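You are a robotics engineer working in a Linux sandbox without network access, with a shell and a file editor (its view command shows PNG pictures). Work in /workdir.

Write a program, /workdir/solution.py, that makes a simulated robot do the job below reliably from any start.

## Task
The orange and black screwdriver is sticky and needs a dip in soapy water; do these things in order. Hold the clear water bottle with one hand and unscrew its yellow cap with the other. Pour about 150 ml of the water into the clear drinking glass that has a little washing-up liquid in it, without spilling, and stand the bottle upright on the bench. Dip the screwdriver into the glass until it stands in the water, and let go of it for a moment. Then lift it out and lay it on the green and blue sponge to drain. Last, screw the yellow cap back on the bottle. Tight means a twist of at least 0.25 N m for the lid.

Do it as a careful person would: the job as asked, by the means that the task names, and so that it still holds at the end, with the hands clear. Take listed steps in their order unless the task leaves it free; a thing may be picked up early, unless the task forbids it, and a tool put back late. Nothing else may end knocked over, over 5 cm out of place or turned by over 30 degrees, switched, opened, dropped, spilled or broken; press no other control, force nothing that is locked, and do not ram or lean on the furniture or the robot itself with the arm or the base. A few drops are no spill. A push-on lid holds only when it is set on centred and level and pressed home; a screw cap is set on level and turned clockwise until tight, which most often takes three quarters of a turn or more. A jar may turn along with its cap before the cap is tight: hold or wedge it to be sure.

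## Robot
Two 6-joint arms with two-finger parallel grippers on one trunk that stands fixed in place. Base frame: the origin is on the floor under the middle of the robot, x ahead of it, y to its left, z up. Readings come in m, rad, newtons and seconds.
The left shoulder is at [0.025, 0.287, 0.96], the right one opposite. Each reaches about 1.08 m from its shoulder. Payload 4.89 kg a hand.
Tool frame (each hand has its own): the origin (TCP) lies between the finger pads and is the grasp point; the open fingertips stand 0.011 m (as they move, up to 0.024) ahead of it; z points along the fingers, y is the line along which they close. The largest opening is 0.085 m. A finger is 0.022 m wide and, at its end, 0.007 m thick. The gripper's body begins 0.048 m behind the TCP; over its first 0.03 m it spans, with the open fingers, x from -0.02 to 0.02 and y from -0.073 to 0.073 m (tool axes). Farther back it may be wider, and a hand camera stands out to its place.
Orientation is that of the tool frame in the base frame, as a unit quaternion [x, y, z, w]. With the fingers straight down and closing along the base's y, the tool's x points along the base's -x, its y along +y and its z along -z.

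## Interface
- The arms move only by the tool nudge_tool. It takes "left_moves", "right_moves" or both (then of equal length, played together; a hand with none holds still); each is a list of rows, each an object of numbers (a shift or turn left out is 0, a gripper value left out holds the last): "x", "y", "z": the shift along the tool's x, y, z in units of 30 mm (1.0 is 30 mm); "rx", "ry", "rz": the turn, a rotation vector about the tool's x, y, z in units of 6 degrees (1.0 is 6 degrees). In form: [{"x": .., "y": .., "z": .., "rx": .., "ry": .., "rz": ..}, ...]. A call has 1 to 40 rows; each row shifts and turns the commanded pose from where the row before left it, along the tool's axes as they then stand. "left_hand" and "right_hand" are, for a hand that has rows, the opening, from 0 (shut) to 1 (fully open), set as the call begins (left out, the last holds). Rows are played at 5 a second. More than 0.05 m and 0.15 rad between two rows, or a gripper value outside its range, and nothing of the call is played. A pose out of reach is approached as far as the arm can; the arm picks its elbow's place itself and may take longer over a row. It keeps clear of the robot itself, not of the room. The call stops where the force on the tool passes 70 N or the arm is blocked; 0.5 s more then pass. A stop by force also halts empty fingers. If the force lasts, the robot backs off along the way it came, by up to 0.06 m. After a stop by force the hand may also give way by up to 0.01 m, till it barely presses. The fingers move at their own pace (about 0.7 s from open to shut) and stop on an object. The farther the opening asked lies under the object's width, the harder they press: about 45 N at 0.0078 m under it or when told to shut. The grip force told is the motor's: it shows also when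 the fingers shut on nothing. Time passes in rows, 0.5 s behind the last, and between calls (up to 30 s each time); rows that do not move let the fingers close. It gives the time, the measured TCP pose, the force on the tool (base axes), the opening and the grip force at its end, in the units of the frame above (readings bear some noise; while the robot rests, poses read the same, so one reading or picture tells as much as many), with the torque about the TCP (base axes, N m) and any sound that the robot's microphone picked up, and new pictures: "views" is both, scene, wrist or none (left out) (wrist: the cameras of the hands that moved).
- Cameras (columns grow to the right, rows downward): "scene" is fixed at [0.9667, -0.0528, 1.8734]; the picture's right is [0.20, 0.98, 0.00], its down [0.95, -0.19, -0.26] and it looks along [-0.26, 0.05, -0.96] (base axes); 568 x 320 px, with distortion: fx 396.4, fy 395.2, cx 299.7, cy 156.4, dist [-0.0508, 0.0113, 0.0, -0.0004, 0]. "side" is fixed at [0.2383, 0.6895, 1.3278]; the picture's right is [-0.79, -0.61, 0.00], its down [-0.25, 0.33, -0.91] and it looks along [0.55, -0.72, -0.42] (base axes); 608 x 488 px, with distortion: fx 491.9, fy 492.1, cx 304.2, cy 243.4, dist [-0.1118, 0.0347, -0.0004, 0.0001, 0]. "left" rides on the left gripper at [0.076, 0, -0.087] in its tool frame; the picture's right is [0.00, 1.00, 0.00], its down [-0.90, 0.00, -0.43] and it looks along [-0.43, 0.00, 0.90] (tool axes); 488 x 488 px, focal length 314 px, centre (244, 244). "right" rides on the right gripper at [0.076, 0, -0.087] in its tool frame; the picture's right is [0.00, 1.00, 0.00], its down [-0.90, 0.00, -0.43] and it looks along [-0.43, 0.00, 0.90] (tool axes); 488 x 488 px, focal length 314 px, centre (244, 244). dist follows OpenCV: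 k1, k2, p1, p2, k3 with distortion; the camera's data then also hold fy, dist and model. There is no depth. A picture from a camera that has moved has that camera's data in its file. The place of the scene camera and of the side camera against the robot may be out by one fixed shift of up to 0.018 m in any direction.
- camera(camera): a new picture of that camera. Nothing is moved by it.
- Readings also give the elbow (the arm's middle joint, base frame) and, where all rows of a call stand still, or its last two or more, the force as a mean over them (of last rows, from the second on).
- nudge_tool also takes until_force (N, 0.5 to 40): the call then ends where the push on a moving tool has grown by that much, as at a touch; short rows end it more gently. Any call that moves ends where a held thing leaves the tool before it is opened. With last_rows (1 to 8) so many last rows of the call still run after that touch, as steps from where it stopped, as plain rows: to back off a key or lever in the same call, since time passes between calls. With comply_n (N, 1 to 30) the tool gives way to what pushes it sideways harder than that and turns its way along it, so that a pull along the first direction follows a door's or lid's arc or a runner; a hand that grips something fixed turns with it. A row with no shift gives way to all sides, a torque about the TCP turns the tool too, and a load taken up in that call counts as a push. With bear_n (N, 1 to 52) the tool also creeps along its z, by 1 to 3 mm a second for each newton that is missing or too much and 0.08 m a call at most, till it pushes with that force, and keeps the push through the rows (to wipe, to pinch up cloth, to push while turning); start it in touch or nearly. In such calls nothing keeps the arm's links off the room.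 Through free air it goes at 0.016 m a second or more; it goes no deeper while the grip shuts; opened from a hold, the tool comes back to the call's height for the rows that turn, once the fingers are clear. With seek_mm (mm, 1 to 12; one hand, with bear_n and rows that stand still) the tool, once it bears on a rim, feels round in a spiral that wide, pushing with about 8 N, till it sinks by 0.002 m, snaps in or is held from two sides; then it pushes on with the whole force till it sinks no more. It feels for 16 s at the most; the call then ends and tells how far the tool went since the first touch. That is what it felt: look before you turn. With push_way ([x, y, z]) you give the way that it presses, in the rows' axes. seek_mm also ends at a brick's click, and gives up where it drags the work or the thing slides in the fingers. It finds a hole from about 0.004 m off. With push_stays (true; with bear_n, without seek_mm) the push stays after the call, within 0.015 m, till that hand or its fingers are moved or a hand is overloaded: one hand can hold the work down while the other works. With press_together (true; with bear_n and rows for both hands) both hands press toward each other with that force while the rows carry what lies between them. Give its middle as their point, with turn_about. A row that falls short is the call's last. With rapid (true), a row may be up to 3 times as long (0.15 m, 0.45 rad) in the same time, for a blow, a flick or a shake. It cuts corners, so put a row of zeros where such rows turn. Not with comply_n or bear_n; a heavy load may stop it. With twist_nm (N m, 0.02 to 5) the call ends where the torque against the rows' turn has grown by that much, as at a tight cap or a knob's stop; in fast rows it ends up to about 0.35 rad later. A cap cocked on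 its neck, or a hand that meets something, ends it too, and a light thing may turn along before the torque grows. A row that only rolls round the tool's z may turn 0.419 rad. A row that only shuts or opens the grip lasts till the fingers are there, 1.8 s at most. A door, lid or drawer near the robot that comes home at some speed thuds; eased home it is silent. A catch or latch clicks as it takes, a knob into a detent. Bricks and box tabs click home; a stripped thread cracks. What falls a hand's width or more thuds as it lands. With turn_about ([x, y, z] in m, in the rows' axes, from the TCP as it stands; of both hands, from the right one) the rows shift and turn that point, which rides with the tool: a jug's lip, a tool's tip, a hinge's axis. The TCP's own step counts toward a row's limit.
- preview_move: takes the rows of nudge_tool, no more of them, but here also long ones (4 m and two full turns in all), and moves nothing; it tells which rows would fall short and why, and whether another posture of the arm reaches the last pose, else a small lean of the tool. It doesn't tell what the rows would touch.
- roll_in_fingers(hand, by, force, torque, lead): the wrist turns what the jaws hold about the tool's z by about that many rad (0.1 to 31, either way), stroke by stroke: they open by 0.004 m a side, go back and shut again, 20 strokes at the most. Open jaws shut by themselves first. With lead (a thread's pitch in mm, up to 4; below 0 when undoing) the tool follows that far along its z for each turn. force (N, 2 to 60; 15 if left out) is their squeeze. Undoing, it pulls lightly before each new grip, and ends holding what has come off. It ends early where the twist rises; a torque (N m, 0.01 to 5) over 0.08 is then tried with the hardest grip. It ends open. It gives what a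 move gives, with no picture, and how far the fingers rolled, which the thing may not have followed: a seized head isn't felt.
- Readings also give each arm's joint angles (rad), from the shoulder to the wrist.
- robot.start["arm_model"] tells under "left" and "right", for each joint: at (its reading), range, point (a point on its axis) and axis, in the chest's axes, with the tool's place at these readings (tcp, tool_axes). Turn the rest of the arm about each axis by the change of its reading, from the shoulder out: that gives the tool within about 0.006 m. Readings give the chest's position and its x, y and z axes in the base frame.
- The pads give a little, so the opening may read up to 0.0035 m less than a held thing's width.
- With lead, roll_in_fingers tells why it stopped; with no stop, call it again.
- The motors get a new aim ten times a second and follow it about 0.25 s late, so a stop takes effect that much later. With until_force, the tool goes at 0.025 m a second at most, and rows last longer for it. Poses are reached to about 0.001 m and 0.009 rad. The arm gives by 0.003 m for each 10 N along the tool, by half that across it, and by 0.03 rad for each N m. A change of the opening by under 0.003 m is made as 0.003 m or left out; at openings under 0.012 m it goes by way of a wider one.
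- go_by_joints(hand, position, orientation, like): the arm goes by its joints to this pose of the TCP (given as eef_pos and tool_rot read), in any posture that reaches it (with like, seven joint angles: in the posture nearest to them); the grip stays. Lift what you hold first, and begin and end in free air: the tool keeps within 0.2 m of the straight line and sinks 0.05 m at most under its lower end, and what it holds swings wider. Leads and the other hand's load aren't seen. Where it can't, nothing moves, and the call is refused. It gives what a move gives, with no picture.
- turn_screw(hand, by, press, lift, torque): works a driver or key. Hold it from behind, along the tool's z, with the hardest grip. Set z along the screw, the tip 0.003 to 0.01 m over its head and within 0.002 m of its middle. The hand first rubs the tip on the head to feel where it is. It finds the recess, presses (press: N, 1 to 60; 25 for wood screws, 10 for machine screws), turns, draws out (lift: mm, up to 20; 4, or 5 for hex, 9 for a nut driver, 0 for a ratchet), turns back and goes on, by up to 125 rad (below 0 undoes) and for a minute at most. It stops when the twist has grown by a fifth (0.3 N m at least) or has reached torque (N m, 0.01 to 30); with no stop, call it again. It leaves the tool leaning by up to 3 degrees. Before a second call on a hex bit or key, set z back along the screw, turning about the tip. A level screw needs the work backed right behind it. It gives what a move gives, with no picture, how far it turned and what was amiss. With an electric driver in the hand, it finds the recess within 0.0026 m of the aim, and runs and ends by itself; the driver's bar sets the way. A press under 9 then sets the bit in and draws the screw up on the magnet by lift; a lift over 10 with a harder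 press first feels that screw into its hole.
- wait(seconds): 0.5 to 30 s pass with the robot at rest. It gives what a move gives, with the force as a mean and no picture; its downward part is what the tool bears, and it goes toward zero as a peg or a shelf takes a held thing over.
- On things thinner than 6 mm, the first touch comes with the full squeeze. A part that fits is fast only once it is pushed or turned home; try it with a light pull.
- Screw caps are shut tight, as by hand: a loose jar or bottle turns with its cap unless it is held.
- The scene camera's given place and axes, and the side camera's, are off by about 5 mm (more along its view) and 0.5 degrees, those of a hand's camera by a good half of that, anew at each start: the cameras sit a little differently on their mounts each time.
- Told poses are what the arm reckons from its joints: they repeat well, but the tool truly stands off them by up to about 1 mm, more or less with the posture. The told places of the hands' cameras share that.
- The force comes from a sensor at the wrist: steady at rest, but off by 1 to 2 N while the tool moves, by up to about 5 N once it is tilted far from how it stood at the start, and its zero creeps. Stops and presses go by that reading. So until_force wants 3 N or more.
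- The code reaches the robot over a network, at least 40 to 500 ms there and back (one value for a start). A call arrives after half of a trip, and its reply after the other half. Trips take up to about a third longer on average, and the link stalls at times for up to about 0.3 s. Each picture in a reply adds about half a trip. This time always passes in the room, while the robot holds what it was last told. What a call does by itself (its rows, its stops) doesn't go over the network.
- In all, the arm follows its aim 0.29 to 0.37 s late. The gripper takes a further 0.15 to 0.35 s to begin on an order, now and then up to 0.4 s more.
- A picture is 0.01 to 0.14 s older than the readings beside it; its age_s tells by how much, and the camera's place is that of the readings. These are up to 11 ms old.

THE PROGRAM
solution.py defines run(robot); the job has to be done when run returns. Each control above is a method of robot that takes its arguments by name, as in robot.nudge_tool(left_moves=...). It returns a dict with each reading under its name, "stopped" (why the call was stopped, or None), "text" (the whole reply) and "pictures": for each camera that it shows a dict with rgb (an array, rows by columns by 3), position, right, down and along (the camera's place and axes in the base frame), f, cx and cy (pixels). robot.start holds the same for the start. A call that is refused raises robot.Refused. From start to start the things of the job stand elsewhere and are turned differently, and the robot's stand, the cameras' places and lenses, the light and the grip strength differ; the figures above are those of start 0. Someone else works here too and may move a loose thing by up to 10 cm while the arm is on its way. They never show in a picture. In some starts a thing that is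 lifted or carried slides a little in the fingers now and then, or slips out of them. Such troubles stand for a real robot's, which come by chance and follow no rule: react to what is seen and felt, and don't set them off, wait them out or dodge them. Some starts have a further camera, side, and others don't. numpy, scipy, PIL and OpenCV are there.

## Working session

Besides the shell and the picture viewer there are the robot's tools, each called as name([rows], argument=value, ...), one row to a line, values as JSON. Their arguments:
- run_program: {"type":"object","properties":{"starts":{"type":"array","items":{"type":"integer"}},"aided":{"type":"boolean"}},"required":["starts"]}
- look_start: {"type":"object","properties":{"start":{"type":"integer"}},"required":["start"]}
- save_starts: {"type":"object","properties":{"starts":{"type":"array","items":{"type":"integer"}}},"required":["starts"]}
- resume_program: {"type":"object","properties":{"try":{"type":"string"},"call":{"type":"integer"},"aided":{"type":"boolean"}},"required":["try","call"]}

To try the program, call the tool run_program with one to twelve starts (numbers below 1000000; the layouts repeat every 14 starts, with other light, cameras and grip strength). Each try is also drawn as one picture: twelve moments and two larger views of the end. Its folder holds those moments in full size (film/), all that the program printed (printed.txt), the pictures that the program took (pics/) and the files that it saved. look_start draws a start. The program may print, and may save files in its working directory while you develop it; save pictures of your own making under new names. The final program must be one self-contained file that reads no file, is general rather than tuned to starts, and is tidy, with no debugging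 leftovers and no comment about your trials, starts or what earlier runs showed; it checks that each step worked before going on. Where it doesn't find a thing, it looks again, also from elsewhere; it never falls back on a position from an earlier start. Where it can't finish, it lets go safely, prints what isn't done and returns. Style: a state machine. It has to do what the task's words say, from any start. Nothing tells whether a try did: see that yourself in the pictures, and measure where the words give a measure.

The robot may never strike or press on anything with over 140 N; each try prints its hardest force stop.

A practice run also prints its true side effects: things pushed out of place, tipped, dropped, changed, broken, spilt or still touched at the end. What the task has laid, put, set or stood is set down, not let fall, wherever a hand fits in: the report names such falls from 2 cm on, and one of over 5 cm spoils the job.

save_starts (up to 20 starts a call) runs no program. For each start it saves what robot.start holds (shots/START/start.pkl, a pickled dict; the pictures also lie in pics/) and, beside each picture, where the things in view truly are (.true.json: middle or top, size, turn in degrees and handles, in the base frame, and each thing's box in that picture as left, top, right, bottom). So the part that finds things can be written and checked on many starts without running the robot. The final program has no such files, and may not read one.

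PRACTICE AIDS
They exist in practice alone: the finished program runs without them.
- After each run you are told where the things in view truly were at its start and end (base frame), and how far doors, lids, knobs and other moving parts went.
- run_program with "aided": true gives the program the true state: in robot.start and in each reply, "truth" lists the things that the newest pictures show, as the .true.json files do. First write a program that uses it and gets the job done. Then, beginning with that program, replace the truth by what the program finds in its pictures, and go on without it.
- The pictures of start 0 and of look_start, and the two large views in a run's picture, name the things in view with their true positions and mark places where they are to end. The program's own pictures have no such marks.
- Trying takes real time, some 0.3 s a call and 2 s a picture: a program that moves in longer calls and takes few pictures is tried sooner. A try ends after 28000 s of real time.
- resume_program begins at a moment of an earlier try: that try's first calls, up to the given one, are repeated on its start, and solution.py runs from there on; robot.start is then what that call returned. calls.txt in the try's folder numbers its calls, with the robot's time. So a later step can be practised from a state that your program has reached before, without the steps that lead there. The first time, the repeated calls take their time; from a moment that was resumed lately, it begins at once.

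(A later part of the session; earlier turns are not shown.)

```bash
cd /workdir && wc -l src/*.py && cat src/4_job.py
```

```text
   371 src/1_core.py
   475 src/2_sight.py
   281 src/3_bench.py
   786 src/4_job.py
   110 src/dev.py
    33 src/probe.py
  2056 total
# ---------------------------------------------------------------- the job

class State(Enum):
    """Each state's value names the method of Job that carries it out."""
    SURVEY = "survey"
    SEARCH = "search"
    HOLD_BOTTLE = "hold_bottle"
    STEADY_BOTTLE = "steady_bottle"
    UNSCREW = "unscrew"
    PUT_CAP_DOWN = "put_cap_down"
    POUR = "pour"
    STAND_BOTTLE = "stand_bottle"
    TAKE_DRIVER = "take_driver"
    DIP = "dip"
    DRAIN = "drain"
    TAKE_CAP = "take_cap"
    SCREW_ON = "screw_on"
    CLEAR_HANDS = "clear_hands"
    DONE = "done"


MOST_SETBACKS, MOST_VISITS, POSTURE_COST = 6, 20, 0.3
Transfer = namedtuple("Transfer", "risk pick grip place")


class Job:
    """The state machine. A state records what it has achieved once it has checked it, and the next
    state follows from that record, so a setback leads back to whichever step is still to be done."""

    def __init__(self, robot):
        self.rig = Rig(robot)
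        self.eyes, self.bench = Eyes(self.rig), Bench(self.rig)
        self.things = self.bench.things
        self.holder, self.capper = self.rig.arms
        self.missing = {}  # name: the pose at which it was last known, or None
        self.driver_rest = "bench"
        self.surface = SOAP_LEVEL
        self.capped, self.jammed, self.turned = True, False, 0.0
        self.steady = False  # the held bottle stands where the other hand can work on its cap
        self.crowded = False  # the standing bottle may be in the way
        self.overviews = 0
        self.opened = self.poured = self.stood = self.dipped = self.tight = self.clear = False

    @property
    def drained(self):
        """Whether the dipped screwdriver lies with its balance well inside the sponge."""
        lies = self.driver_rest == "sponge" and "driver" in self.things and "driver" not in self.missing
        return self.dipped and lies and self.over_sponge(self.things["driver"], 0.008)

    def over_sponge(self, driver, margin=0.0):
        balance = apply(np.linalg.inv(self.things["sponge"]) @ driver, DRIVER_BALANCE * UP[None])[0]
        return all(np.abs(balance[:2]) < np.divide(SPONGE_SIZE[:2], 2) - margin)

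    def next_state(self):
        if self.bench.room is None:
            return State.SURVEY
        if self.missing:
            return State.SEARCH
        if not self.poured:
            if not self.holder.holds("bottle"):
                return State.HOLD_BOTTLE
            if self.capped:
                return State.UNSCREW if self.steady else State.STEADY_BOTTLE
            return State.PUT_CAP_DOWN if self.capper.holds("cap") else State.POUR
        if not self.drained:
            if self.holder.holds("bottle"):
                return State.STAND_BOTTLE
            if self.carrier() is None:
                return State.HOLD_BOTTLE if self.crowded else State.TAKE_DRIVER
            return State.DRAIN if self.dipped else State.DIP
        if not self.tight:
            if not self.holder.holds("bottle"):
                return State.HOLD_BOTTLE
            if not self.steady:
                return State.STEADY_BOTTLE
            if self.jammed:
                return State.UNSCREW
            if self.capper.holds("cap"):
                return State.PUT_CAP_DOWN if abs(upright_slant(self.capper.load.pose)) > 0.3 else State.SCREW_ON
            return State.SCREW_ON if self.capped else State.TAKE_CAP
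        return State.DONE if self.clear else State.CLEAR_HANDS

    def run(self):
        setbacks, visits = Counter(), Counter()
        state = self.next_state()
        while state is not State.DONE and setbacks[state] < MOST_SETBACKS and visits[state] < MOST_VISITS:
            visits[state] += 1
            print(state.name)
            try:
                getattr(self, state.value)()
                setbacks[state] = 0
            except Setback as setback:
                setbacks[state] += 1
                print(f"  setback: {setback}")
                self.recover(setback)
            state = self.next_state()
        if state is not State.DONE:
            self.let_go()
        self.report()

    def report(self):
        steps = {"unscrewing the cap": self.opened, "pouring the water": self.poured,
                 "standing the bottle down": self.stood, "dipping the screwdriver": self.dipped,
                 "laying the screwdriver on the sponge": self.drained, "screwing the cap on": self.tight,
                 "clearing the hands": self.clear}
        left = [step for step, done in steps.items() if not done]
        print("Not done: " + "; ".join(left) + "." if left
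              else f"Done, with about {glass_volume(self.surface):.0f} ml poured.")

    def recover(self, setback):
        """Note what has fallen and which poses have failed, and take the empty hands out of the way."""
        self.bench.failures += [arm.pose for arm in self.rig.arms]
        if isinstance(setback, Dropped):
            self.missing[setback.name] = None
            if setback.name == "driver":
                self.driver_rest = "bench"
        for arm in self.rig.arms:
            if arm.load is None:
                with suppress(Setback):
                    self.park(arm)

    def let_go(self):
        """Set down whatever is held and take both hands away."""
        ways = {"bottle": self.stand_bottle, "cap": self.put_cap_down, "driver": self.put_driver_down}
        for arm in (self.capper, self.holder):
            with suppress(Setback):
                if arm.load is not None:
                    ways[arm.load.name]()
            with suppress(Setback):
                if arm.load is not None:
                    self.rig.follow(arm, raised(arm.pose, BENCH + 0.01 - arm.pose[2, 3]), step=0.005, touch=4)
                    self.rig.release(arm, FULL_OPENING)
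                    self.rig.follow(arm, backed(arm.pose, 0.08))
            with suppress(Setback):
                self.park(arm)

    # ---- moving

    def carrier(self):
        return next((arm for arm in self.rig.arms if arm.holds("driver")), None)

    def go(self, arm, goal, flipped=None, near=()):
        if flipped is not None and flipped != arm.flipped:
            self.park(arm)
            self.rig.change_posture(arm, flipped)
        try:
            self.rig.follow(arm, self.bench.route(arm, goal, near), step=0.035 if arm.load is None else 0.02)
        except Setback:
            self.bench.failures.append(goal)
            raise

    def park(self, arm):
        home = arm.home(arm.flipped)
        if length(place_of(home - arm.pose)) > 0.01:
            self.go(arm, home)

    def plan(self, arm, paths, opening, costs=0.0, postures=(False, True), **conditions):
        """The safest of the paths; a setback if none is free. A hand that holds something keeps its posture."""
        plan = safest(self.bench.plan(arm, flipped, paths, opening, arm.load,
                                      costs=costs + POSTURE_COST * (flipped != arm.flipped), **conditions)
                      for flipped in (postures if arm.load is None else [arm.flipped]))
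        if plan is None:
            raise Setback(f"there is no room for the {arm.name} hand")
        return plan

    def reach_for(self, name, plan, opening):
        """Follow an approach stop by stop, keeping it on the thing as the hand's camera sees it."""
        arm, planned = plan.arm, self.things[name]
        self.rig.fingers(arm, opening)
        self.go(arm, plan.path[0], plan.flipped)
        try:
            for stop in plan.path[1:]:
                correction = self.confirm(name, [self.eyes.view(arm.name)], planned)
                if self.rig.follow(arm, correction @ stop, step=0.012, touch=10):
                    raise Setback(f"the {arm.name} hand met something on its way to the {name}")
        except Setback:
            self.rig.follow(arm, plan.path[0], step=0.02)
            raise

    def grasp(self, arm, name, width, opening):
        """Shut the fingers on the thing; if its width is not felt, let go and back off."""
        self.rig.fingers(arm, 0.0)
        if not 0.75 * width < arm.opening < 1.15 * width:
            self.rig.release(arm, opening)
            self.rig.follow(arm, backed(arm.pose, 0.08), step=0.02)
            raise Setback(f"the fingers missed the {name}")
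        placed = np.linalg.inv(arm.pose) @ self.things.pop(name)
        centred = [1.0, 0.0, 1.0]
        arm.load = Load(name, axis_pose(place_of(placed) * centred, placed[:3, 2] * centred), arm.opening)

    def set_down(self, arm, goal, way=-UP, force=4.0):
        """Bring the held thing to its goal by touch, coming along the given way."""
        if not (self.rig.follow(arm, moved(goal, -0.02 * way), step=0.005, touch=force + 1)
                or self.rig.follow(arm, moved(goal, 0.025 * way), step=0.002, touch=force)):
            self.rig.follow(arm, moved(goal, -0.04 * way), step=0.01)
            raise Setback(f"the {arm.load.name} did not touch down")

    def put(self, arm, opening):
        """Open the fingers and leave the thing where it is."""
        self.things[arm.load.name] = arm.held_pose()
        self.rig.release(arm, opening)

    # ---- looking

    def neck_marks(self):
        return capped_marks if self.capped else ring_marks

    def appearance(self, name):
        """How the thing is recognised as it now is: first guesses, marks, and the ways it can move."""
        if name == "bottle":
            return round_guesses("yellow", CAP_SEAT, 0.016), bottle_marks(self.neck_marks()), SLIDING
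        if name == "cap":
            return cap_guesses, cap_marks, np.vstack([SLIDING, turns(4 * UP)])
        if name == "glass":
            return round_guesses(liquid_layer(self.surface), self.surface, 0.03), glass_marks(self.surface), SLIDING
        if name == "sponge":
            return sponge_guesses, sponge_marks, SLIDING_AND_TURNING
        if self.driver_rest == "glass":
            return lambda view, near: list(driver_in_glass(self.things["glass"], RESTING_LEAN)), driver_marks, LEANING
        height = HANDLE_RADIUS - 0.001 + (SPONGE_SIZE[2] if self.driver_rest == "sponge" else 0.0)
        return lying_driver_guesses(height), driver_marks, SLIDING_AND_TURNING

    def past_others(self, name, views):
        """The views without those parts in which the screwdriver or a held thing may hide the named thing."""
        others = {arm.load.name: arm.held_pose() for arm in self.rig.arms if arm.load is not None}
        others.setdefault("driver", self.things.get("driver"))
        balls = [carried(placed, balls_along(PROFILES[other], 0.008))
                 for other, placed in others.items() if other != name and placed is not None]
        return [view.screened(np.vstack([NO_BALLS, *balls])) for view in views]

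    def spot(self, name, views):
        """Update where the thing is from the views; if they do not show it, it is missing."""
        found = locate(self.past_others(name, views), *self.appearance(name), self.things[name])
        if found is None:
            self.missing[name] = self.things[name]
            raise Setback(f"the {name} is not to be seen where it was")
        self.things[name] = cap_way_round(views[0], found, self.things[name]) if name == "cap" else found
        return self.things[name]

    def confirm(self, name, views, planned, noise=0.0):
        """See that the thing is about where a plan had it; gives the motion that takes it from there."""
        seen = self.spot(name, views)
        distance = length(apply(seen - planned, np.outer([0.0, 0.1], UP))).max()
        if distance > 0.025:
            raise Setback(f"the {name} is not where the plan had it")
        if distance < noise:
            seen = self.things[name] = planned
        return pose(place_of(seen), seen[:3, 2], planned[:3, 0]) @ np.linalg.inv(planned)

    def unmoved(self, name, views):
        """Whether the views show the thing where it is thought to be."""
        found = locate(self.past_others(name, views), *self.appearance(name), self.things[name])
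        return found is not None and length(place_of(found - self.things[name])) < 0.012

    def glance(self):
        """Check from above whether anything has been moved."""
        scene = self.eyes.view("scene")
        for name, placed in self.things.items():
            guesses, marks, moves = self.appearance(name)
            view, = self.past_others(name, [scene])
            there = fit([view], marks, placed, moves)
            if there.quality < SURE and math.isfinite(there.distance) and moves is not LEANING:
                other = max((fit([view], marks, guess, moves) for guess in guesses(view, place_of(placed))),
                            key=lambda sighting: sighting.quality, default=there)
                if other.quality > max(SURE + 0.1, there.quality + 0.3):
                    print(f"  the {name} has been moved")
                    self.things[name] = other.pose

    def look_at(self, arm, target, distance, pitches, across, needed):
        """Take a view of the target, from square to across if there is room, clear of the needed spheres."""
        others = np.vstack([needed, self.rig.other(arm).balls_now()])
        tools, alongs = viewpoints(target, distance, np.array(pitches) * DEG)
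        sight_lines = np.insert(target + np.array([-0.7, -0.4])[:, None] * distance * alongs[:, None], 3, 0.015, axis=-1)
        behind = np.insert(on_bench(target + 0.11 * unit(level(alongs)), 0.04), 3, 0.01, axis=-1)[:, None]
        blocking = np.minimum(self.bench.gaps(sight_lines), gaps_between(sight_lines, others))
        costs = 2 * ramp(-blocking.min(axis=1), -0.03, 0.0) + 0.5 * ramp(-self.bench.gaps(behind)[:, 0], -0.03, 0.02)
        self.rig.fingers(arm, FULL_OPENING)
        plan = self.plan(arm, tools[:, None], FULL_OPENING, costs + 1.5 * (alongs @ across) ** 2, others=others)
        self.go(arm, plan.path[0], plan.flipped)
        return self.eyes.view(arm.name)

    def inspect(self, arm, views=()):
        """Update how the held cap or screwdriver sits in the fingers, where it may have slid or swung."""
        views = [*views, self.eyes.view(arm.name)]
        name, placed, (ahead, across, along) = arm.load.name, arm.held_pose(), arm.pose[:3, :3].T
        marks, moves, angles = self.appearance(name)[1], shifts(ahead, along), [0.0]
        if name == "driver":
            swing = 10 * np.concatenate([np.cross(across, place_of(placed - arm.pose)), across])
            moves, angles = np.vstack([shifts(ahead, 0.5 * along), swing]), [0.0, -0.25, 0.25, -0.5, 0.5]
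        sighting = fit(views, marks, placed, moves)
        if sighting.quality < SURE:
            for slide, angle in itertools.product(np.arange(-2, 3) * 0.013, angles):
                slip = pose(np.zeros(3), np.array([math.sin(angle), 0.0, math.cos(angle)]), AHEAD)
< truncated lines 302-486 >
...und = locate(views, self.appearance("bottle")[0], self.neck_marks(), SLIDING, self.holder.held_pose())
        if found is None or length(place_of(found - self.holder.held_pose())) > 0.03:
            raise Setback("the neck of the bottle is not to be seen")
        return found

    def unscrew(self):
        arm = self.capper
        self.rig.follow(arm, self.above_neck(), step=0.015)
        reply = self.rig.call("roll_in_fingers", hand=arm.name, by=-14, force=40, torque=1.5, lead=-3)
        if "come off" not in (reply["stopped"] or "") or not 0.024 < arm.opening < 0.038:
            self.rig.release(arm, 0.06)
            self.rig.follow(arm, raised(arm.pose, 0.06))
            raise Setback("the cap has not come off")
        self.capped, self.jammed, self.turned, self.opened = False, False, 0.0, True
        arm.load = Load("cap", CAP_GRIP, arm.opening)
        self.rig.follow(arm, raised(arm.pose, 0.06), step=0.01)

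    def put_cap_down(self):
        arm = self.capper
        self.glance()
        spots = self.bench.spots()
        crowding = sum(np.exp(-gaps_to_posts(np.insert(spots, 3, 0.0, axis=1), posts_of(name, placed)) / 0.05)
                       for name, placed in self.things.items())
        costs = 3 * crowding + np.exp(-(spots[:, 0] - self.bench.edge) / 0.05) + 0.3 * length(spots - place_of(arm.pose))
        plan = self.plan(arm, cap_onto(spots, around(8), arm.load.pose), 0.06, np.repeat(costs, 8), near=["bench"])
        self.go(arm, plan.path[0])
        self.rig.follow(arm, raised(plan.path[1], 0.03), step=0.02)
        self.set_down(arm, plan.path[1])
        self.put(arm, 0.06)
        self.things["cap"] = cap_lying(cap_middle(self.things["cap"]), self.things["cap"][:3, 2])
        self.rig.follow(arm, plan.path[0], step=0.02)
        self.spot("cap", [self.eyes.view(arm.name)])

    def take_cap(self):
        arm = self.capper
        self.glance()
        paths, costs = cap_pick(self.things["cap"])
        try:
            plan = self.plan(arm, paths, 0.06, costs, postures=[False], near=["cap", "bench"])
        except Setback:
            self.steady = False
            raise
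        self.reach_for("cap", plan, 0.06)
        self.grasp(arm, "cap", 0.0316, 0.06)
        self.rig.follow(arm, raised(arm.pose, 0.07), step=0.015)

    def seat_cap(self, seated):
        """Set the held cap on the start of the thread and let it settle there."""
        arm = self.capper
        self.inspect(arm)
        slide = place_of(arm.held_pose() - arm.pose @ CAP_GRIP)
        if length(slide) > 0.008 or slide[2] > 0.004:
            self.put_cap_down()
            raise Setback("the cap has slid in the fingers")

        def on_thread():
            return abs(arm.held_pose()[2, 3] - BENCH - CAP_SEAT - THREAD_RISE) < 0.003

        self.set_down(arm, moved(seated, 2 * THREAD_RISE * UP - slide))
        if not on_thread():
            self.rig.call("nudge_tool", **{arm.name + "_moves": [{"x": 0}] * 3}, bear_n=8, seek_mm=4)
        if not on_thread():
            self.rig.follow(arm, raised(arm.pose, 0.06), step=0.01)
            self.put_cap_down()
            raise Setback("the cap has not sunk onto the thread")
        centred = moved(seated, level(place_of(arm.held_pose() - seated)) + THREAD_RISE * UP)
        self.rig.release(arm, 0.05)
        self.capped = True
        self.rig.follow(arm, centred)

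    def screw_on(self):
        arm, seated = self.capper, self.above_neck()
        if arm.holds("cap"):
            self.seat_cap(seated)
        else:
            self.rig.follow(arm, seated, step=0.015)
        reply = self.rig.call("roll_in_fingers", hand=arm.name, by=14, force=40, torque=TIGHTENING_TORQUE, lead=3)
        self.turned += reply["fingers rolled"]
        self.rig.release(arm, 0.06)
        self.rig.follow(arm, raised(arm.pose, 0.06), step=0.015)
        if "shut on nothing" in (reply["stopped"] or ""):
            self.capped, self.turned = False, 0.0
            raise Dropped("cap")
        if "rose to the torque" not in (reply["stopped"] or ""):
            raise Setback("the cap is not tight yet")
        self.jammed = self.turned < LEAST_TURN
        if self.jammed:
            raise Setback("the cap has jammed before it was home")
        self.tight = True

    # ---- pouring

    def pour(self):
        arm, watcher = self.holder, self.capper
        self.glance()
        ways = list(itertools.product(heading(around(24)), (1, -1)))
        tilts = np.linspace(0, LAST_TILT, 9)
        paths = holding(np.array([bottle_pouring(self.things["glass"], *way, tilts) for way in ways]), arm.load.pose)
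        crossing = ramp(-arm.side * place_of(backed(paths[:, 4], 0.1) - self.things["glass"])[:, 1], -0.16, 0.1)
        way, side = ways[self.plan(arm, paths, arm.opening, 2 * crossing, near=["bench"], others=NO_BALLS).index]

        def tools_at(*angles):
            return holding(bottle_pouring(self.things["glass"], way, side, angles), arm.load.pose)

        planned, sweep = self.things["glass"], arm.balls(arm.solve(tools_at(*tilts), arm.flipped), arm.opening, arm.load)
        self.park(watcher)
        self.lift_bottle()
        self.go(arm, tools_at(0.0)[0])
        view = self.look_at(watcher, place_of(planned) + 0.08 * UP, 0.23, (20, 30, 40), way, sweep.reshape(-1, 4))
        self.confirm("glass", [view], planned)
        self.inspect_bottle()

        def tip(tilt, turn):
            now = math.acos(min(1.0, arm.held_pose()[2, 2]))
            self.rig.follow(arm, tools_at(*np.linspace(now, tilt, 24)), step=0.015, turn=turn)

        try:
            self.fill(tip, view)
        finally:
            if arm.load is not None:
                tip(0.0, 0.1)

    def fill(self, tip, before):
        """Pour in portions; after each, tip back till the stream stops and read the level in the glass."""
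        tilts = np.arange(FIRST_TILT, LAST_TILT, DEG)
        kept, level_before = bottle_capacity(tilts), self.surface
        tilt, volume = FIRST_TILT, glass_volume(self.surface)
        while volume < WANTED - 5:
            if tilt >= tilts[-1]:
                raise Setback("the bottle gives no more water")
            tip(tilt, 0.05)
            self.rig.wait(2.0)
            tip(tilt - 8 * DEG, 0.05)
            self.rig.wait(1.5)
            self.inspect_bottle()
            view, known = self.eyes.view(self.capper.name), self.surface
            self.surface = max(known, water_level(before, view, self.things["glass"], level_before))
            if not self.unmoved("glass", [view]):
                self.surface = known
                raise Setback("the glass is no longer under the bottle")
            rise, volume = glass_volume(self.surface) - volume, glass_volume(self.surface)
            portion = np.clip(WANTED + 3 - volume - rise, -10.0, 38.0)  # about another rise is still to come
            tilt = np.interp(portion - np.interp(tilt, tilts, kept), -kept, tilts)
        self.poured = True

    def stand_bottle(self):
        arm = self.holder
        self.park(self.capper)
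        self.glance()
        self.carry_bottle(self.plan_bottle_stand())
        self.leave_bottle()
        self.stood, self.crowded = self.poured, False

    def leave_bottle(self):
        """Let go of the standing bottle, back off, and see that it stands."""
        arm = self.holder
        self.put(arm, FULL_OPENING)
        self.rig.follow(arm, side_approach(arm.pose)[1::-1], step=0.02)
        self.spot("bottle", [self.eyes.view(arm.name)])
        self.park(arm)

    # ---- the screwdriver

    def driver_goals(self, goal):
        """Paths of the screwdriver to a goal, what it may touch there, and the opening that frees it."""
        if goal == "glass":
            return driver_into(self.things["glass"]), ["glass", "bench"], FULL_OPENING
        if goal == "sponge":
            sponge = self.things["sponge"]
            yaws = bearing(sponge[:3, 0]) + np.array([0, 180, -15, 15, 165, 195]) * DEG
            return driver_onto(place_of(sponge)[None] + SPONGE_SIZE[2] * UP, yaws), ["sponge"], 0.055
        return driver_onto(self.bench.spots(0.08), around(8)), ["bench"], 0.055

    def plan_place(self, arm, flipped, grip, goal, others=None, costs=0.0):
        paths, near, opening = self.driver_goals(goal)
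        tools = holding(paths, grip)
        tools = np.concatenate([tools, backed(tools[:, -1:], 0.08)], axis=1)
        return self.bench.plan(arm, flipped, tools, opening, Load("driver", grip, 0.0), near, others, costs)

    def plan_transfer(self, rest, goal):
        """The hand, posture and grip that take the screwdriver most safely from its rest to the goal."""
        placed, standing = self.things["driver"], rest == "glass"
        poses = spun(placed, around(16)) if standing else pose(place_of(placed), placed[:3, 2], -UP)[None]
        lift = -0.135 * placed[:3, 2] if standing else 0.09 * UP
        transfers = []
        for arm, flipped, (cost, grip) in itertools.product(self.rig.arms, (False, True), driver_grips()):
            tools = holding(poses, grip)
            paths = course(backed(tools, 0.11), backed(tools, 0.05), tools, moved(tools, lift / 2), moved(tools, lift))
            pick = self.bench.plan(arm, flipped, paths, FULL_OPENING if standing else 0.055, None, ["driver", "bench"],
                                   NO_BALLS, cost + POSTURE_COST * (flipped != arm.flipped))
            if pick is not None:
                with self.bench.supposing("driver", None):
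                    place = self.plan_place(arm, flipped, grip, goal, NO_BALLS)
                if place is not None:
                    transfers.append(Transfer(pick.risk + place.risk, pick, grip, place))
        return safest(transfers)

    def plan_lifts(self):
        """For each way in which the screwdriver may lean in the glass, how to get it to the sponge."""
        lifts = []
        for leaning in driver_in_glass(self.things["glass"], RESTING_LEAN):
            with self.bench.supposing("driver", leaning):
                lifts.append(self.plan_transfer("glass", "sponge"))
        return lifts

    def driver_room(self):
        """Spheres that the screwdriver's remaining moves are likely to sweep."""
        transfers = []
        if self.poured and not self.drained and "driver" in self.things:
            transfers.append(self.plan_transfer(self.driver_rest, "sponge" if self.dipped else "glass"))
            if not self.dipped:
                transfers.append(safest(self.plan_lifts()))
        return np.vstack([NO_BALLS] + [plan.balls for each in transfers if each for plan in (each.pick, each.place)])

    def take_driver(self):
        for arm in self.rig.arms:
            self.park(arm)
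        self.glance()
        standing = self.driver_rest == "glass"
        transfer = (self.plan_transfer(self.driver_rest, "sponge" if self.dipped else "glass")
                    or self.plan_transfer(self.driver_rest, "bench"))
        if transfer is None:
            self.crowded = True
            raise Setback("there is no room to take the screwdriver")
        pick, opening = transfer.pick, FULL_OPENING if standing else 0.055
        self.reach_for("driver", pick._replace(path=pick.path[:3]), opening)
        self.grasp(pick.arm, "driver", 0.031, opening)
        lift = -0.135 * pick.arm.held_pose()[:3, 2] if standing else 0.09 * UP
        self.rig.follow(pick.arm, moved(pick.arm.pose, lift), step=0.012)
        if standing:
            self.rig.wait(2.0)

    def hover(self, goal, costs=0.0):
        """Carry the screwdriver to the start of its way to the goal; None if this grip allows no way."""
        arm = self.carrier()
        plan = self.plan_place(arm, arm.flipped, arm.load.pose, goal, costs=costs)
        if plan is not None:
            self.go(arm, plan.path[0])
        return plan

    def dip(self):
        arm = self.carrier()
        watcher, planned = self.rig.other(arm), self.things["glass"]
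        plan = self.hover("glass", np.repeat([lift.risk if lift else 10.0 for lift in self.plan_lifts()], SPINS))
        if plan is None:
            return self.put_driver_down()
        standing = plan.path[2] @ arm.load.pose
        view = self.look_at(watcher, place_of(planned) + 0.16 * UP, 0.36, (15, 28, 40), arm.pose[:3, 2], plan.balls)
        standing = self.confirm("glass", [view], planned, noise=0.008) @ standing
        if not self.inspect(arm, [view]):
            return self.put_driver_down()
        standing = pose(place_of(standing), standing[:3, 2], arm.held_pose()[:3, 0])
        goal = holding(standing, arm.load.pose)
        self.rig.follow(arm, holding(backed(standing, 0.135), arm.load.pose), step=0.015)
        self.set_down(arm, goal, standing[:3, 2])
        if length(place_of(arm.pose - goal)) > 0.02 or not self.unmoved("glass", [self.eyes.view(watcher.name)]):
            self.rig.follow(arm, holding(backed(standing, 0.135), arm.load.pose), step=0.015)
            raise Setback("the screwdriver did not reach the floor of the glass")
        self.put(arm, FULL_OPENING)
        self.driver_rest = "glass"
        self.rig.follow(arm, backed(arm.pose, 0.08), step=0.012)
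        self.rig.wait(2.0)
        self.spot("driver", [self.eyes.view(each.name) for each in self.rig.arms])
        self.dipped = True

    def drain(self):
        arm, planned = self.carrier(), self.things["sponge"]
        plan = self.hover("sponge")
        if plan is None:
            return self.put_driver_down()
        resting = plan.path[2] @ arm.load.pose
        self.inspect(arm)
        resting = self.confirm("sponge", [self.eyes.view(arm.name)], planned) @ resting
        self.lay_driver(resting, "sponge")
        if not self.drained:
            raise Setback("the screwdriver does not lie well on the sponge")
        self.park(arm)

    def put_driver_down(self):
        """Lay the screwdriver on the bench, from where it can be taken anew."""
        plan = self.hover("bench")
        if plan is None:
            raise Setback("there is no place to lay the screwdriver")
        self.lay_driver(plan.path[2] @ plan.arm.load.pose, "bench")

    def lay_driver(self, resting, rest):
        arm = self.carrier()
        goal = holding(pose(place_of(resting), resting[:3, 2], arm.held_pose()[:3, 0]), arm.load.pose)
        self.rig.follow(arm, raised(goal, 0.035), step=0.015)
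        self.set_down(arm, goal, force=3.0)
        self.put(arm, 0.055)
        self.things["driver"], self.driver_rest = resting, rest
        self.rig.follow(arm, backed(arm.pose, 0.08), step=0.012)
        self.spot("driver", [self.eyes.view(arm.name)])

    # ---- the end

    def clear_hands(self):
        self.park(self.capper)
        if self.holder.holds("bottle"):
            self.leave_bottle()
        self.clear = True
        self.glance()
        if not self.unmoved("driver", [self.eyes.view("scene")]):
            self.missing["driver"] = self.things["driver"]


def run(robot):
    Job(robot).run()
```

```bash
cd /workdir && sed -n 300,490p src/4_job.py
```

```text
    def inspect_bottle(self):
        """Update how the bottle sits in the fingers: its axis runs from between them through its neck."""
        arm = self.holder
        expected = apply(arm.held_pose(), RING[:1, :1] * UP)[0]
        ring = held_ring(self.eyes.view(arm.name), expected, np.ptp(RING[:, 0]) + self.capped * CAP_HEIGHT)
        if ring is not None and length(ring - expected) > 0.005:
            neck = apply(np.linalg.inv(arm.pose), ring[None])[0] * [1.0, 0.0, 1.0]
            arm.load = arm.load._replace(pose=axis_pose(neck - RING[0, 0] * unit(neck), unit(neck)))

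    def overview(self):
        """Views of the whole bench from above, by each hand that is free, each time from other places."""
        height, shift = ((0.43, 0.0), (0.38, 0.06), (0.47, -0.05))[self.overviews % 3]
        self.overviews += 1
        views = []
        free = [arm for arm in self.rig.arms if arm.load is None]
        for arm in free:
            self.rig.fingers(arm, FULL_OPENING)
            for y in (0.37, 0.1) if len(free) == 2 else (0.37, 0.1, -0.12):
                with suppress(Setback):
                    place = on_bench([0.68 - max(0.0, -y), (y + shift) * arm.side], height)
                    self.go(arm, pose(place, -UP, -AHEAD), False)
                    views.append(self.eyes.view(arm.name))
            self.park(arm)
        return views

    # ---- finding the things

    def survey(self):
        views = self.overview()
        for arm in self.rig.arms:
            self.eyes.calibrate(arm.name, views)
        scene = self.eyes.view("scene")
        self.missing, sights, errors = {}, [], []
        for name in ("bottle", "glass", "sponge", "driver"):
            guesses, marks, moves = self.appearance(name)
            found = locate(views + [scene], guesses, marks, moves)
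            if found is None:
                self.missing[name] = None
                continue
            self.things[name] = found
            seen = locate([scene], guesses, marks, moves, found)
            if seen is not None and length(place_of(found - seen)) < 0.03:
                ray = place_of(found) - scene.place
                sights += [[1, 0, -ray[0] / ray[2]], [0, 1, -ray[1] / ray[2]]]
                errors += list(place_of(found - seen)[:2])
        if self.missing:
            raise Setback("not found: " + ", ".join(self.missing))
        sights = np.reshape(sights, (-1, 3))
        self.eyes.correct("scene", [], np.linalg.solve(sights.T @ sights + 0.02 * np.eye(3), sights.T @ errors))
        self.bench.chart(views)
        if self.things["bottle"][1, 3] < min(self.things["glass"][1, 3], -0.15):
            self.capper, self.holder = self.rig.arms

    def search(self):
        """Look for what has fallen or was not where it should be: near its last place, then anywhere."""
        views = self.overview() + [self.eyes.view("scene")]
        for name, last in list(self.missing.items()):
            found = self.find_driver(views, last) if name == "driver" else locate(views, *self.appearance(name), last)
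            if found is not None:
                self.things[name] = found
                del self.missing[name]
        if self.missing:
            self.missing = dict.fromkeys(self.missing)
            raise Setback("not found: " + ", ".join(self.missing))

    def find_driver(self, views, last):
        """The screwdriver may lie on the bench or on the sponge, or stand in the glass."""
        before = self.driver_rest
        for self.driver_rest in dict.fromkeys([before, "bench", "sponge", "glass"]):
            found = locate(views, *self.appearance("driver"), last if self.driver_rest == before else None)
            if found is not None and (self.driver_rest == "glass"
                                      or self.over_sponge(found) == (self.driver_rest == "sponge")):
                return found
        self.driver_rest = before
        return None

    # ---- the bottle and its cap

    def hold_bottle(self):
        """Take the bottle from the side, leaving the room over it to the other hand."""
        arm = self.holder
        self.park(self.capper)
        self.glance()
        place = place_of(self.things["bottle"])
        overhead = np.array([[*place + height * UP, 0.11] for height in (0.37, 0.48)])
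        paths = side_approach(holding(upright(place, around(36)), BOTTLE_GRIP))
        crowding = shunning(arm.balls(arm.solve(paths[:, -1], True), FULL_OPENING, None), self.cap_room())
        plan = self.plan(arm, paths, FULL_OPENING, crowding, postures=[True], near=["bottle"],
                         others=np.vstack([overhead, self.capper.balls_now()]))
        self.reach_for("bottle", plan, FULL_OPENING)
        self.grasp_bottle()

    def cap_room(self):
        """Spheres that the capping hand will sweep when it takes the cap from the bench."""
        plan = None
        if "cap" in self.things:
            paths, costs = cap_pick(self.things["cap"])
            plan = self.bench.plan(self.capper, False, paths, 0.06, None, ["cap", "bench"], NO_BALLS, costs)
        return NO_BALLS if plan is None else plan.balls

    def grasp_bottle(self):
        arm, self.steady = self.holder, False
        self.grasp(arm, "bottle", 0.061, FULL_OPENING)
        arm.note_grip(upright(place_of(arm.held_pose())))

    def steady_bottle(self):
        """Have the held bottle stand where the other hand can work on its cap."""
        arm = self.holder
        self.park(self.capper)
        plan = self.plan_bottle_stand()
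        if not np.allclose(plan.path[1], arm.pose, atol=0.02):
            self.carry_bottle(plan)
            self.put(arm, 0.075)
            self.grasp_bottle()
        self.steady = True

    def plan_bottle_stand(self):
        """A place for the held bottle that both hands reach and that leaves room for the later steps."""
        arm, here, cap_room = self.holder, self.holder.held_pose(), self.cap_room()
        needed = np.vstack([cap_room, self.driver_room()])
        spots = np.vstack([on_bench(place_of(here)), self.bench.spots()])
        body = carried(upright(spots), balls_along(BOTTLE))
        costs = (0.5 * np.exp(-self.bench.gaps(body, ["bench"])[:, 3:].min(axis=1) / 0.02)
                 + 3 * np.exp(-gaps_between(body, needed).min(axis=1) / 0.02) + length(spots - spots[0]))
        best = None
        for index in np.argsort(costs):
            if best is not None and costs[index] > best.risk:
                break
            above = self.bench.plan(self.capper, False, cap_approach(spots[index] + CAP_SEAT * UP), 0.06, others=NO_BALLS)
            if above is not None:
                tools = holding(upright(spots[index], bearing(here[:3, 0]) + around(24)), arm.load.pose)
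                paths = np.concatenate([course(raised(tools, BOTTLE_LIFT), tools), side_approach(tools)[:, 1::-1]], axis=1)
                steadying = arm.balls(arm.solve(tools, arm.flipped), arm.opening, None)
                crowding = 4 * shunning(steadying, above.balls) + shunning(steadying, cap_room)
                carrying = 0.5 * (np.arange(24) + index > 0)
                best = safest([best, self.bench.plan(arm, arm.flipped, paths, FULL_OPENING, arm.load, ["bench"], NO_BALLS,
                                                     costs[index] + above.risk + crowding + carrying)])
        if best is None:
            raise Setback("there is no place to stand the bottle")
        return best

    def lift_bottle(self):
        arm = self.holder
        self.rig.follow(arm, raised(arm.pose, max(0.0, BENCH + BOTTLE_LIFT - arm.held_pose()[2, 3])), step=0.01)
        self.inspect_bottle()

    def carry_bottle(self, plan):
        arm = self.holder
        standing = plan.path[1] @ arm.load.pose
        self.lift_bottle()
        self.go(arm, raised(holding(standing, arm.load.pose), BOTTLE_LIFT))
        self.inspect_bottle()
        self.set_down(arm, holding(standing, arm.load.pose), force=5.0)
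        arm.note_grip(upright(place_of(arm.held_pose())))

    def above_neck(self):
        """Bring the capping hand over the held bottle; gives the pose in which it grips a seated cap.

        The neck is sighted from opposite sides, which cancels the camera's error.
        """
        arm, holder, planned = self.capper, self.holder, self.holder.held_pose()
        if arm.load is None:
            self.rig.fingers(arm, 0.06)
        with self.bench.supposing("bottle", planned):
            plan = self.plan(arm, cap_approach(place_of(planned) + CAP_SEAT * UP), 0.06, near=["bottle"],
                             others=holder.balls(holder.joints, holder.opening, None))
        self.go(arm, plan.path[0], plan.flipped)
        first = self.sight_neck()
        self.rig.follow(arm, moved(plan.path[:3], place_of(first - planned)), turn=0.14)
        second = self.sight_neck()
        if length(place_of(second - first)) > 0.008:
            raise Setback("the two sightings of the neck do not agree")
        holder.note_grip(upright(place_of(first + second) / 2))
        return moved(plan.path[-1], place_of(holder.held_pose() - planned))

    def sight_neck(self):
        views = self.past_others("bottle", [self.eyes.view(self.capper.name)])
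        found = locate(views, self.appearance("bottle")[0], self.neck_marks(), SLIDING, self.holder.held_pose())
        if found is None or length(place_of(found - self.holder.held_pose())) > 0.03:
            raise Setback("the neck of the bottle is not to be seen")
        return found

    def unscrew(self):
        arm = self.capper
        self.rig.follow(arm, self.above_neck(), step=0.015)
        reply = self.rig.call("roll_in_fingers", hand=arm.name, by=-14, force=40, torque=1.5, lead=-3)
        if "come off" not in (reply["stopped"] or "") or not 0.024 < arm.opening < 0.038:
            self.rig.release(arm, 0.06)
            self.rig.follow(arm, raised(arm.pose, 0.06))
            raise Setback("the cap has not come off")
```

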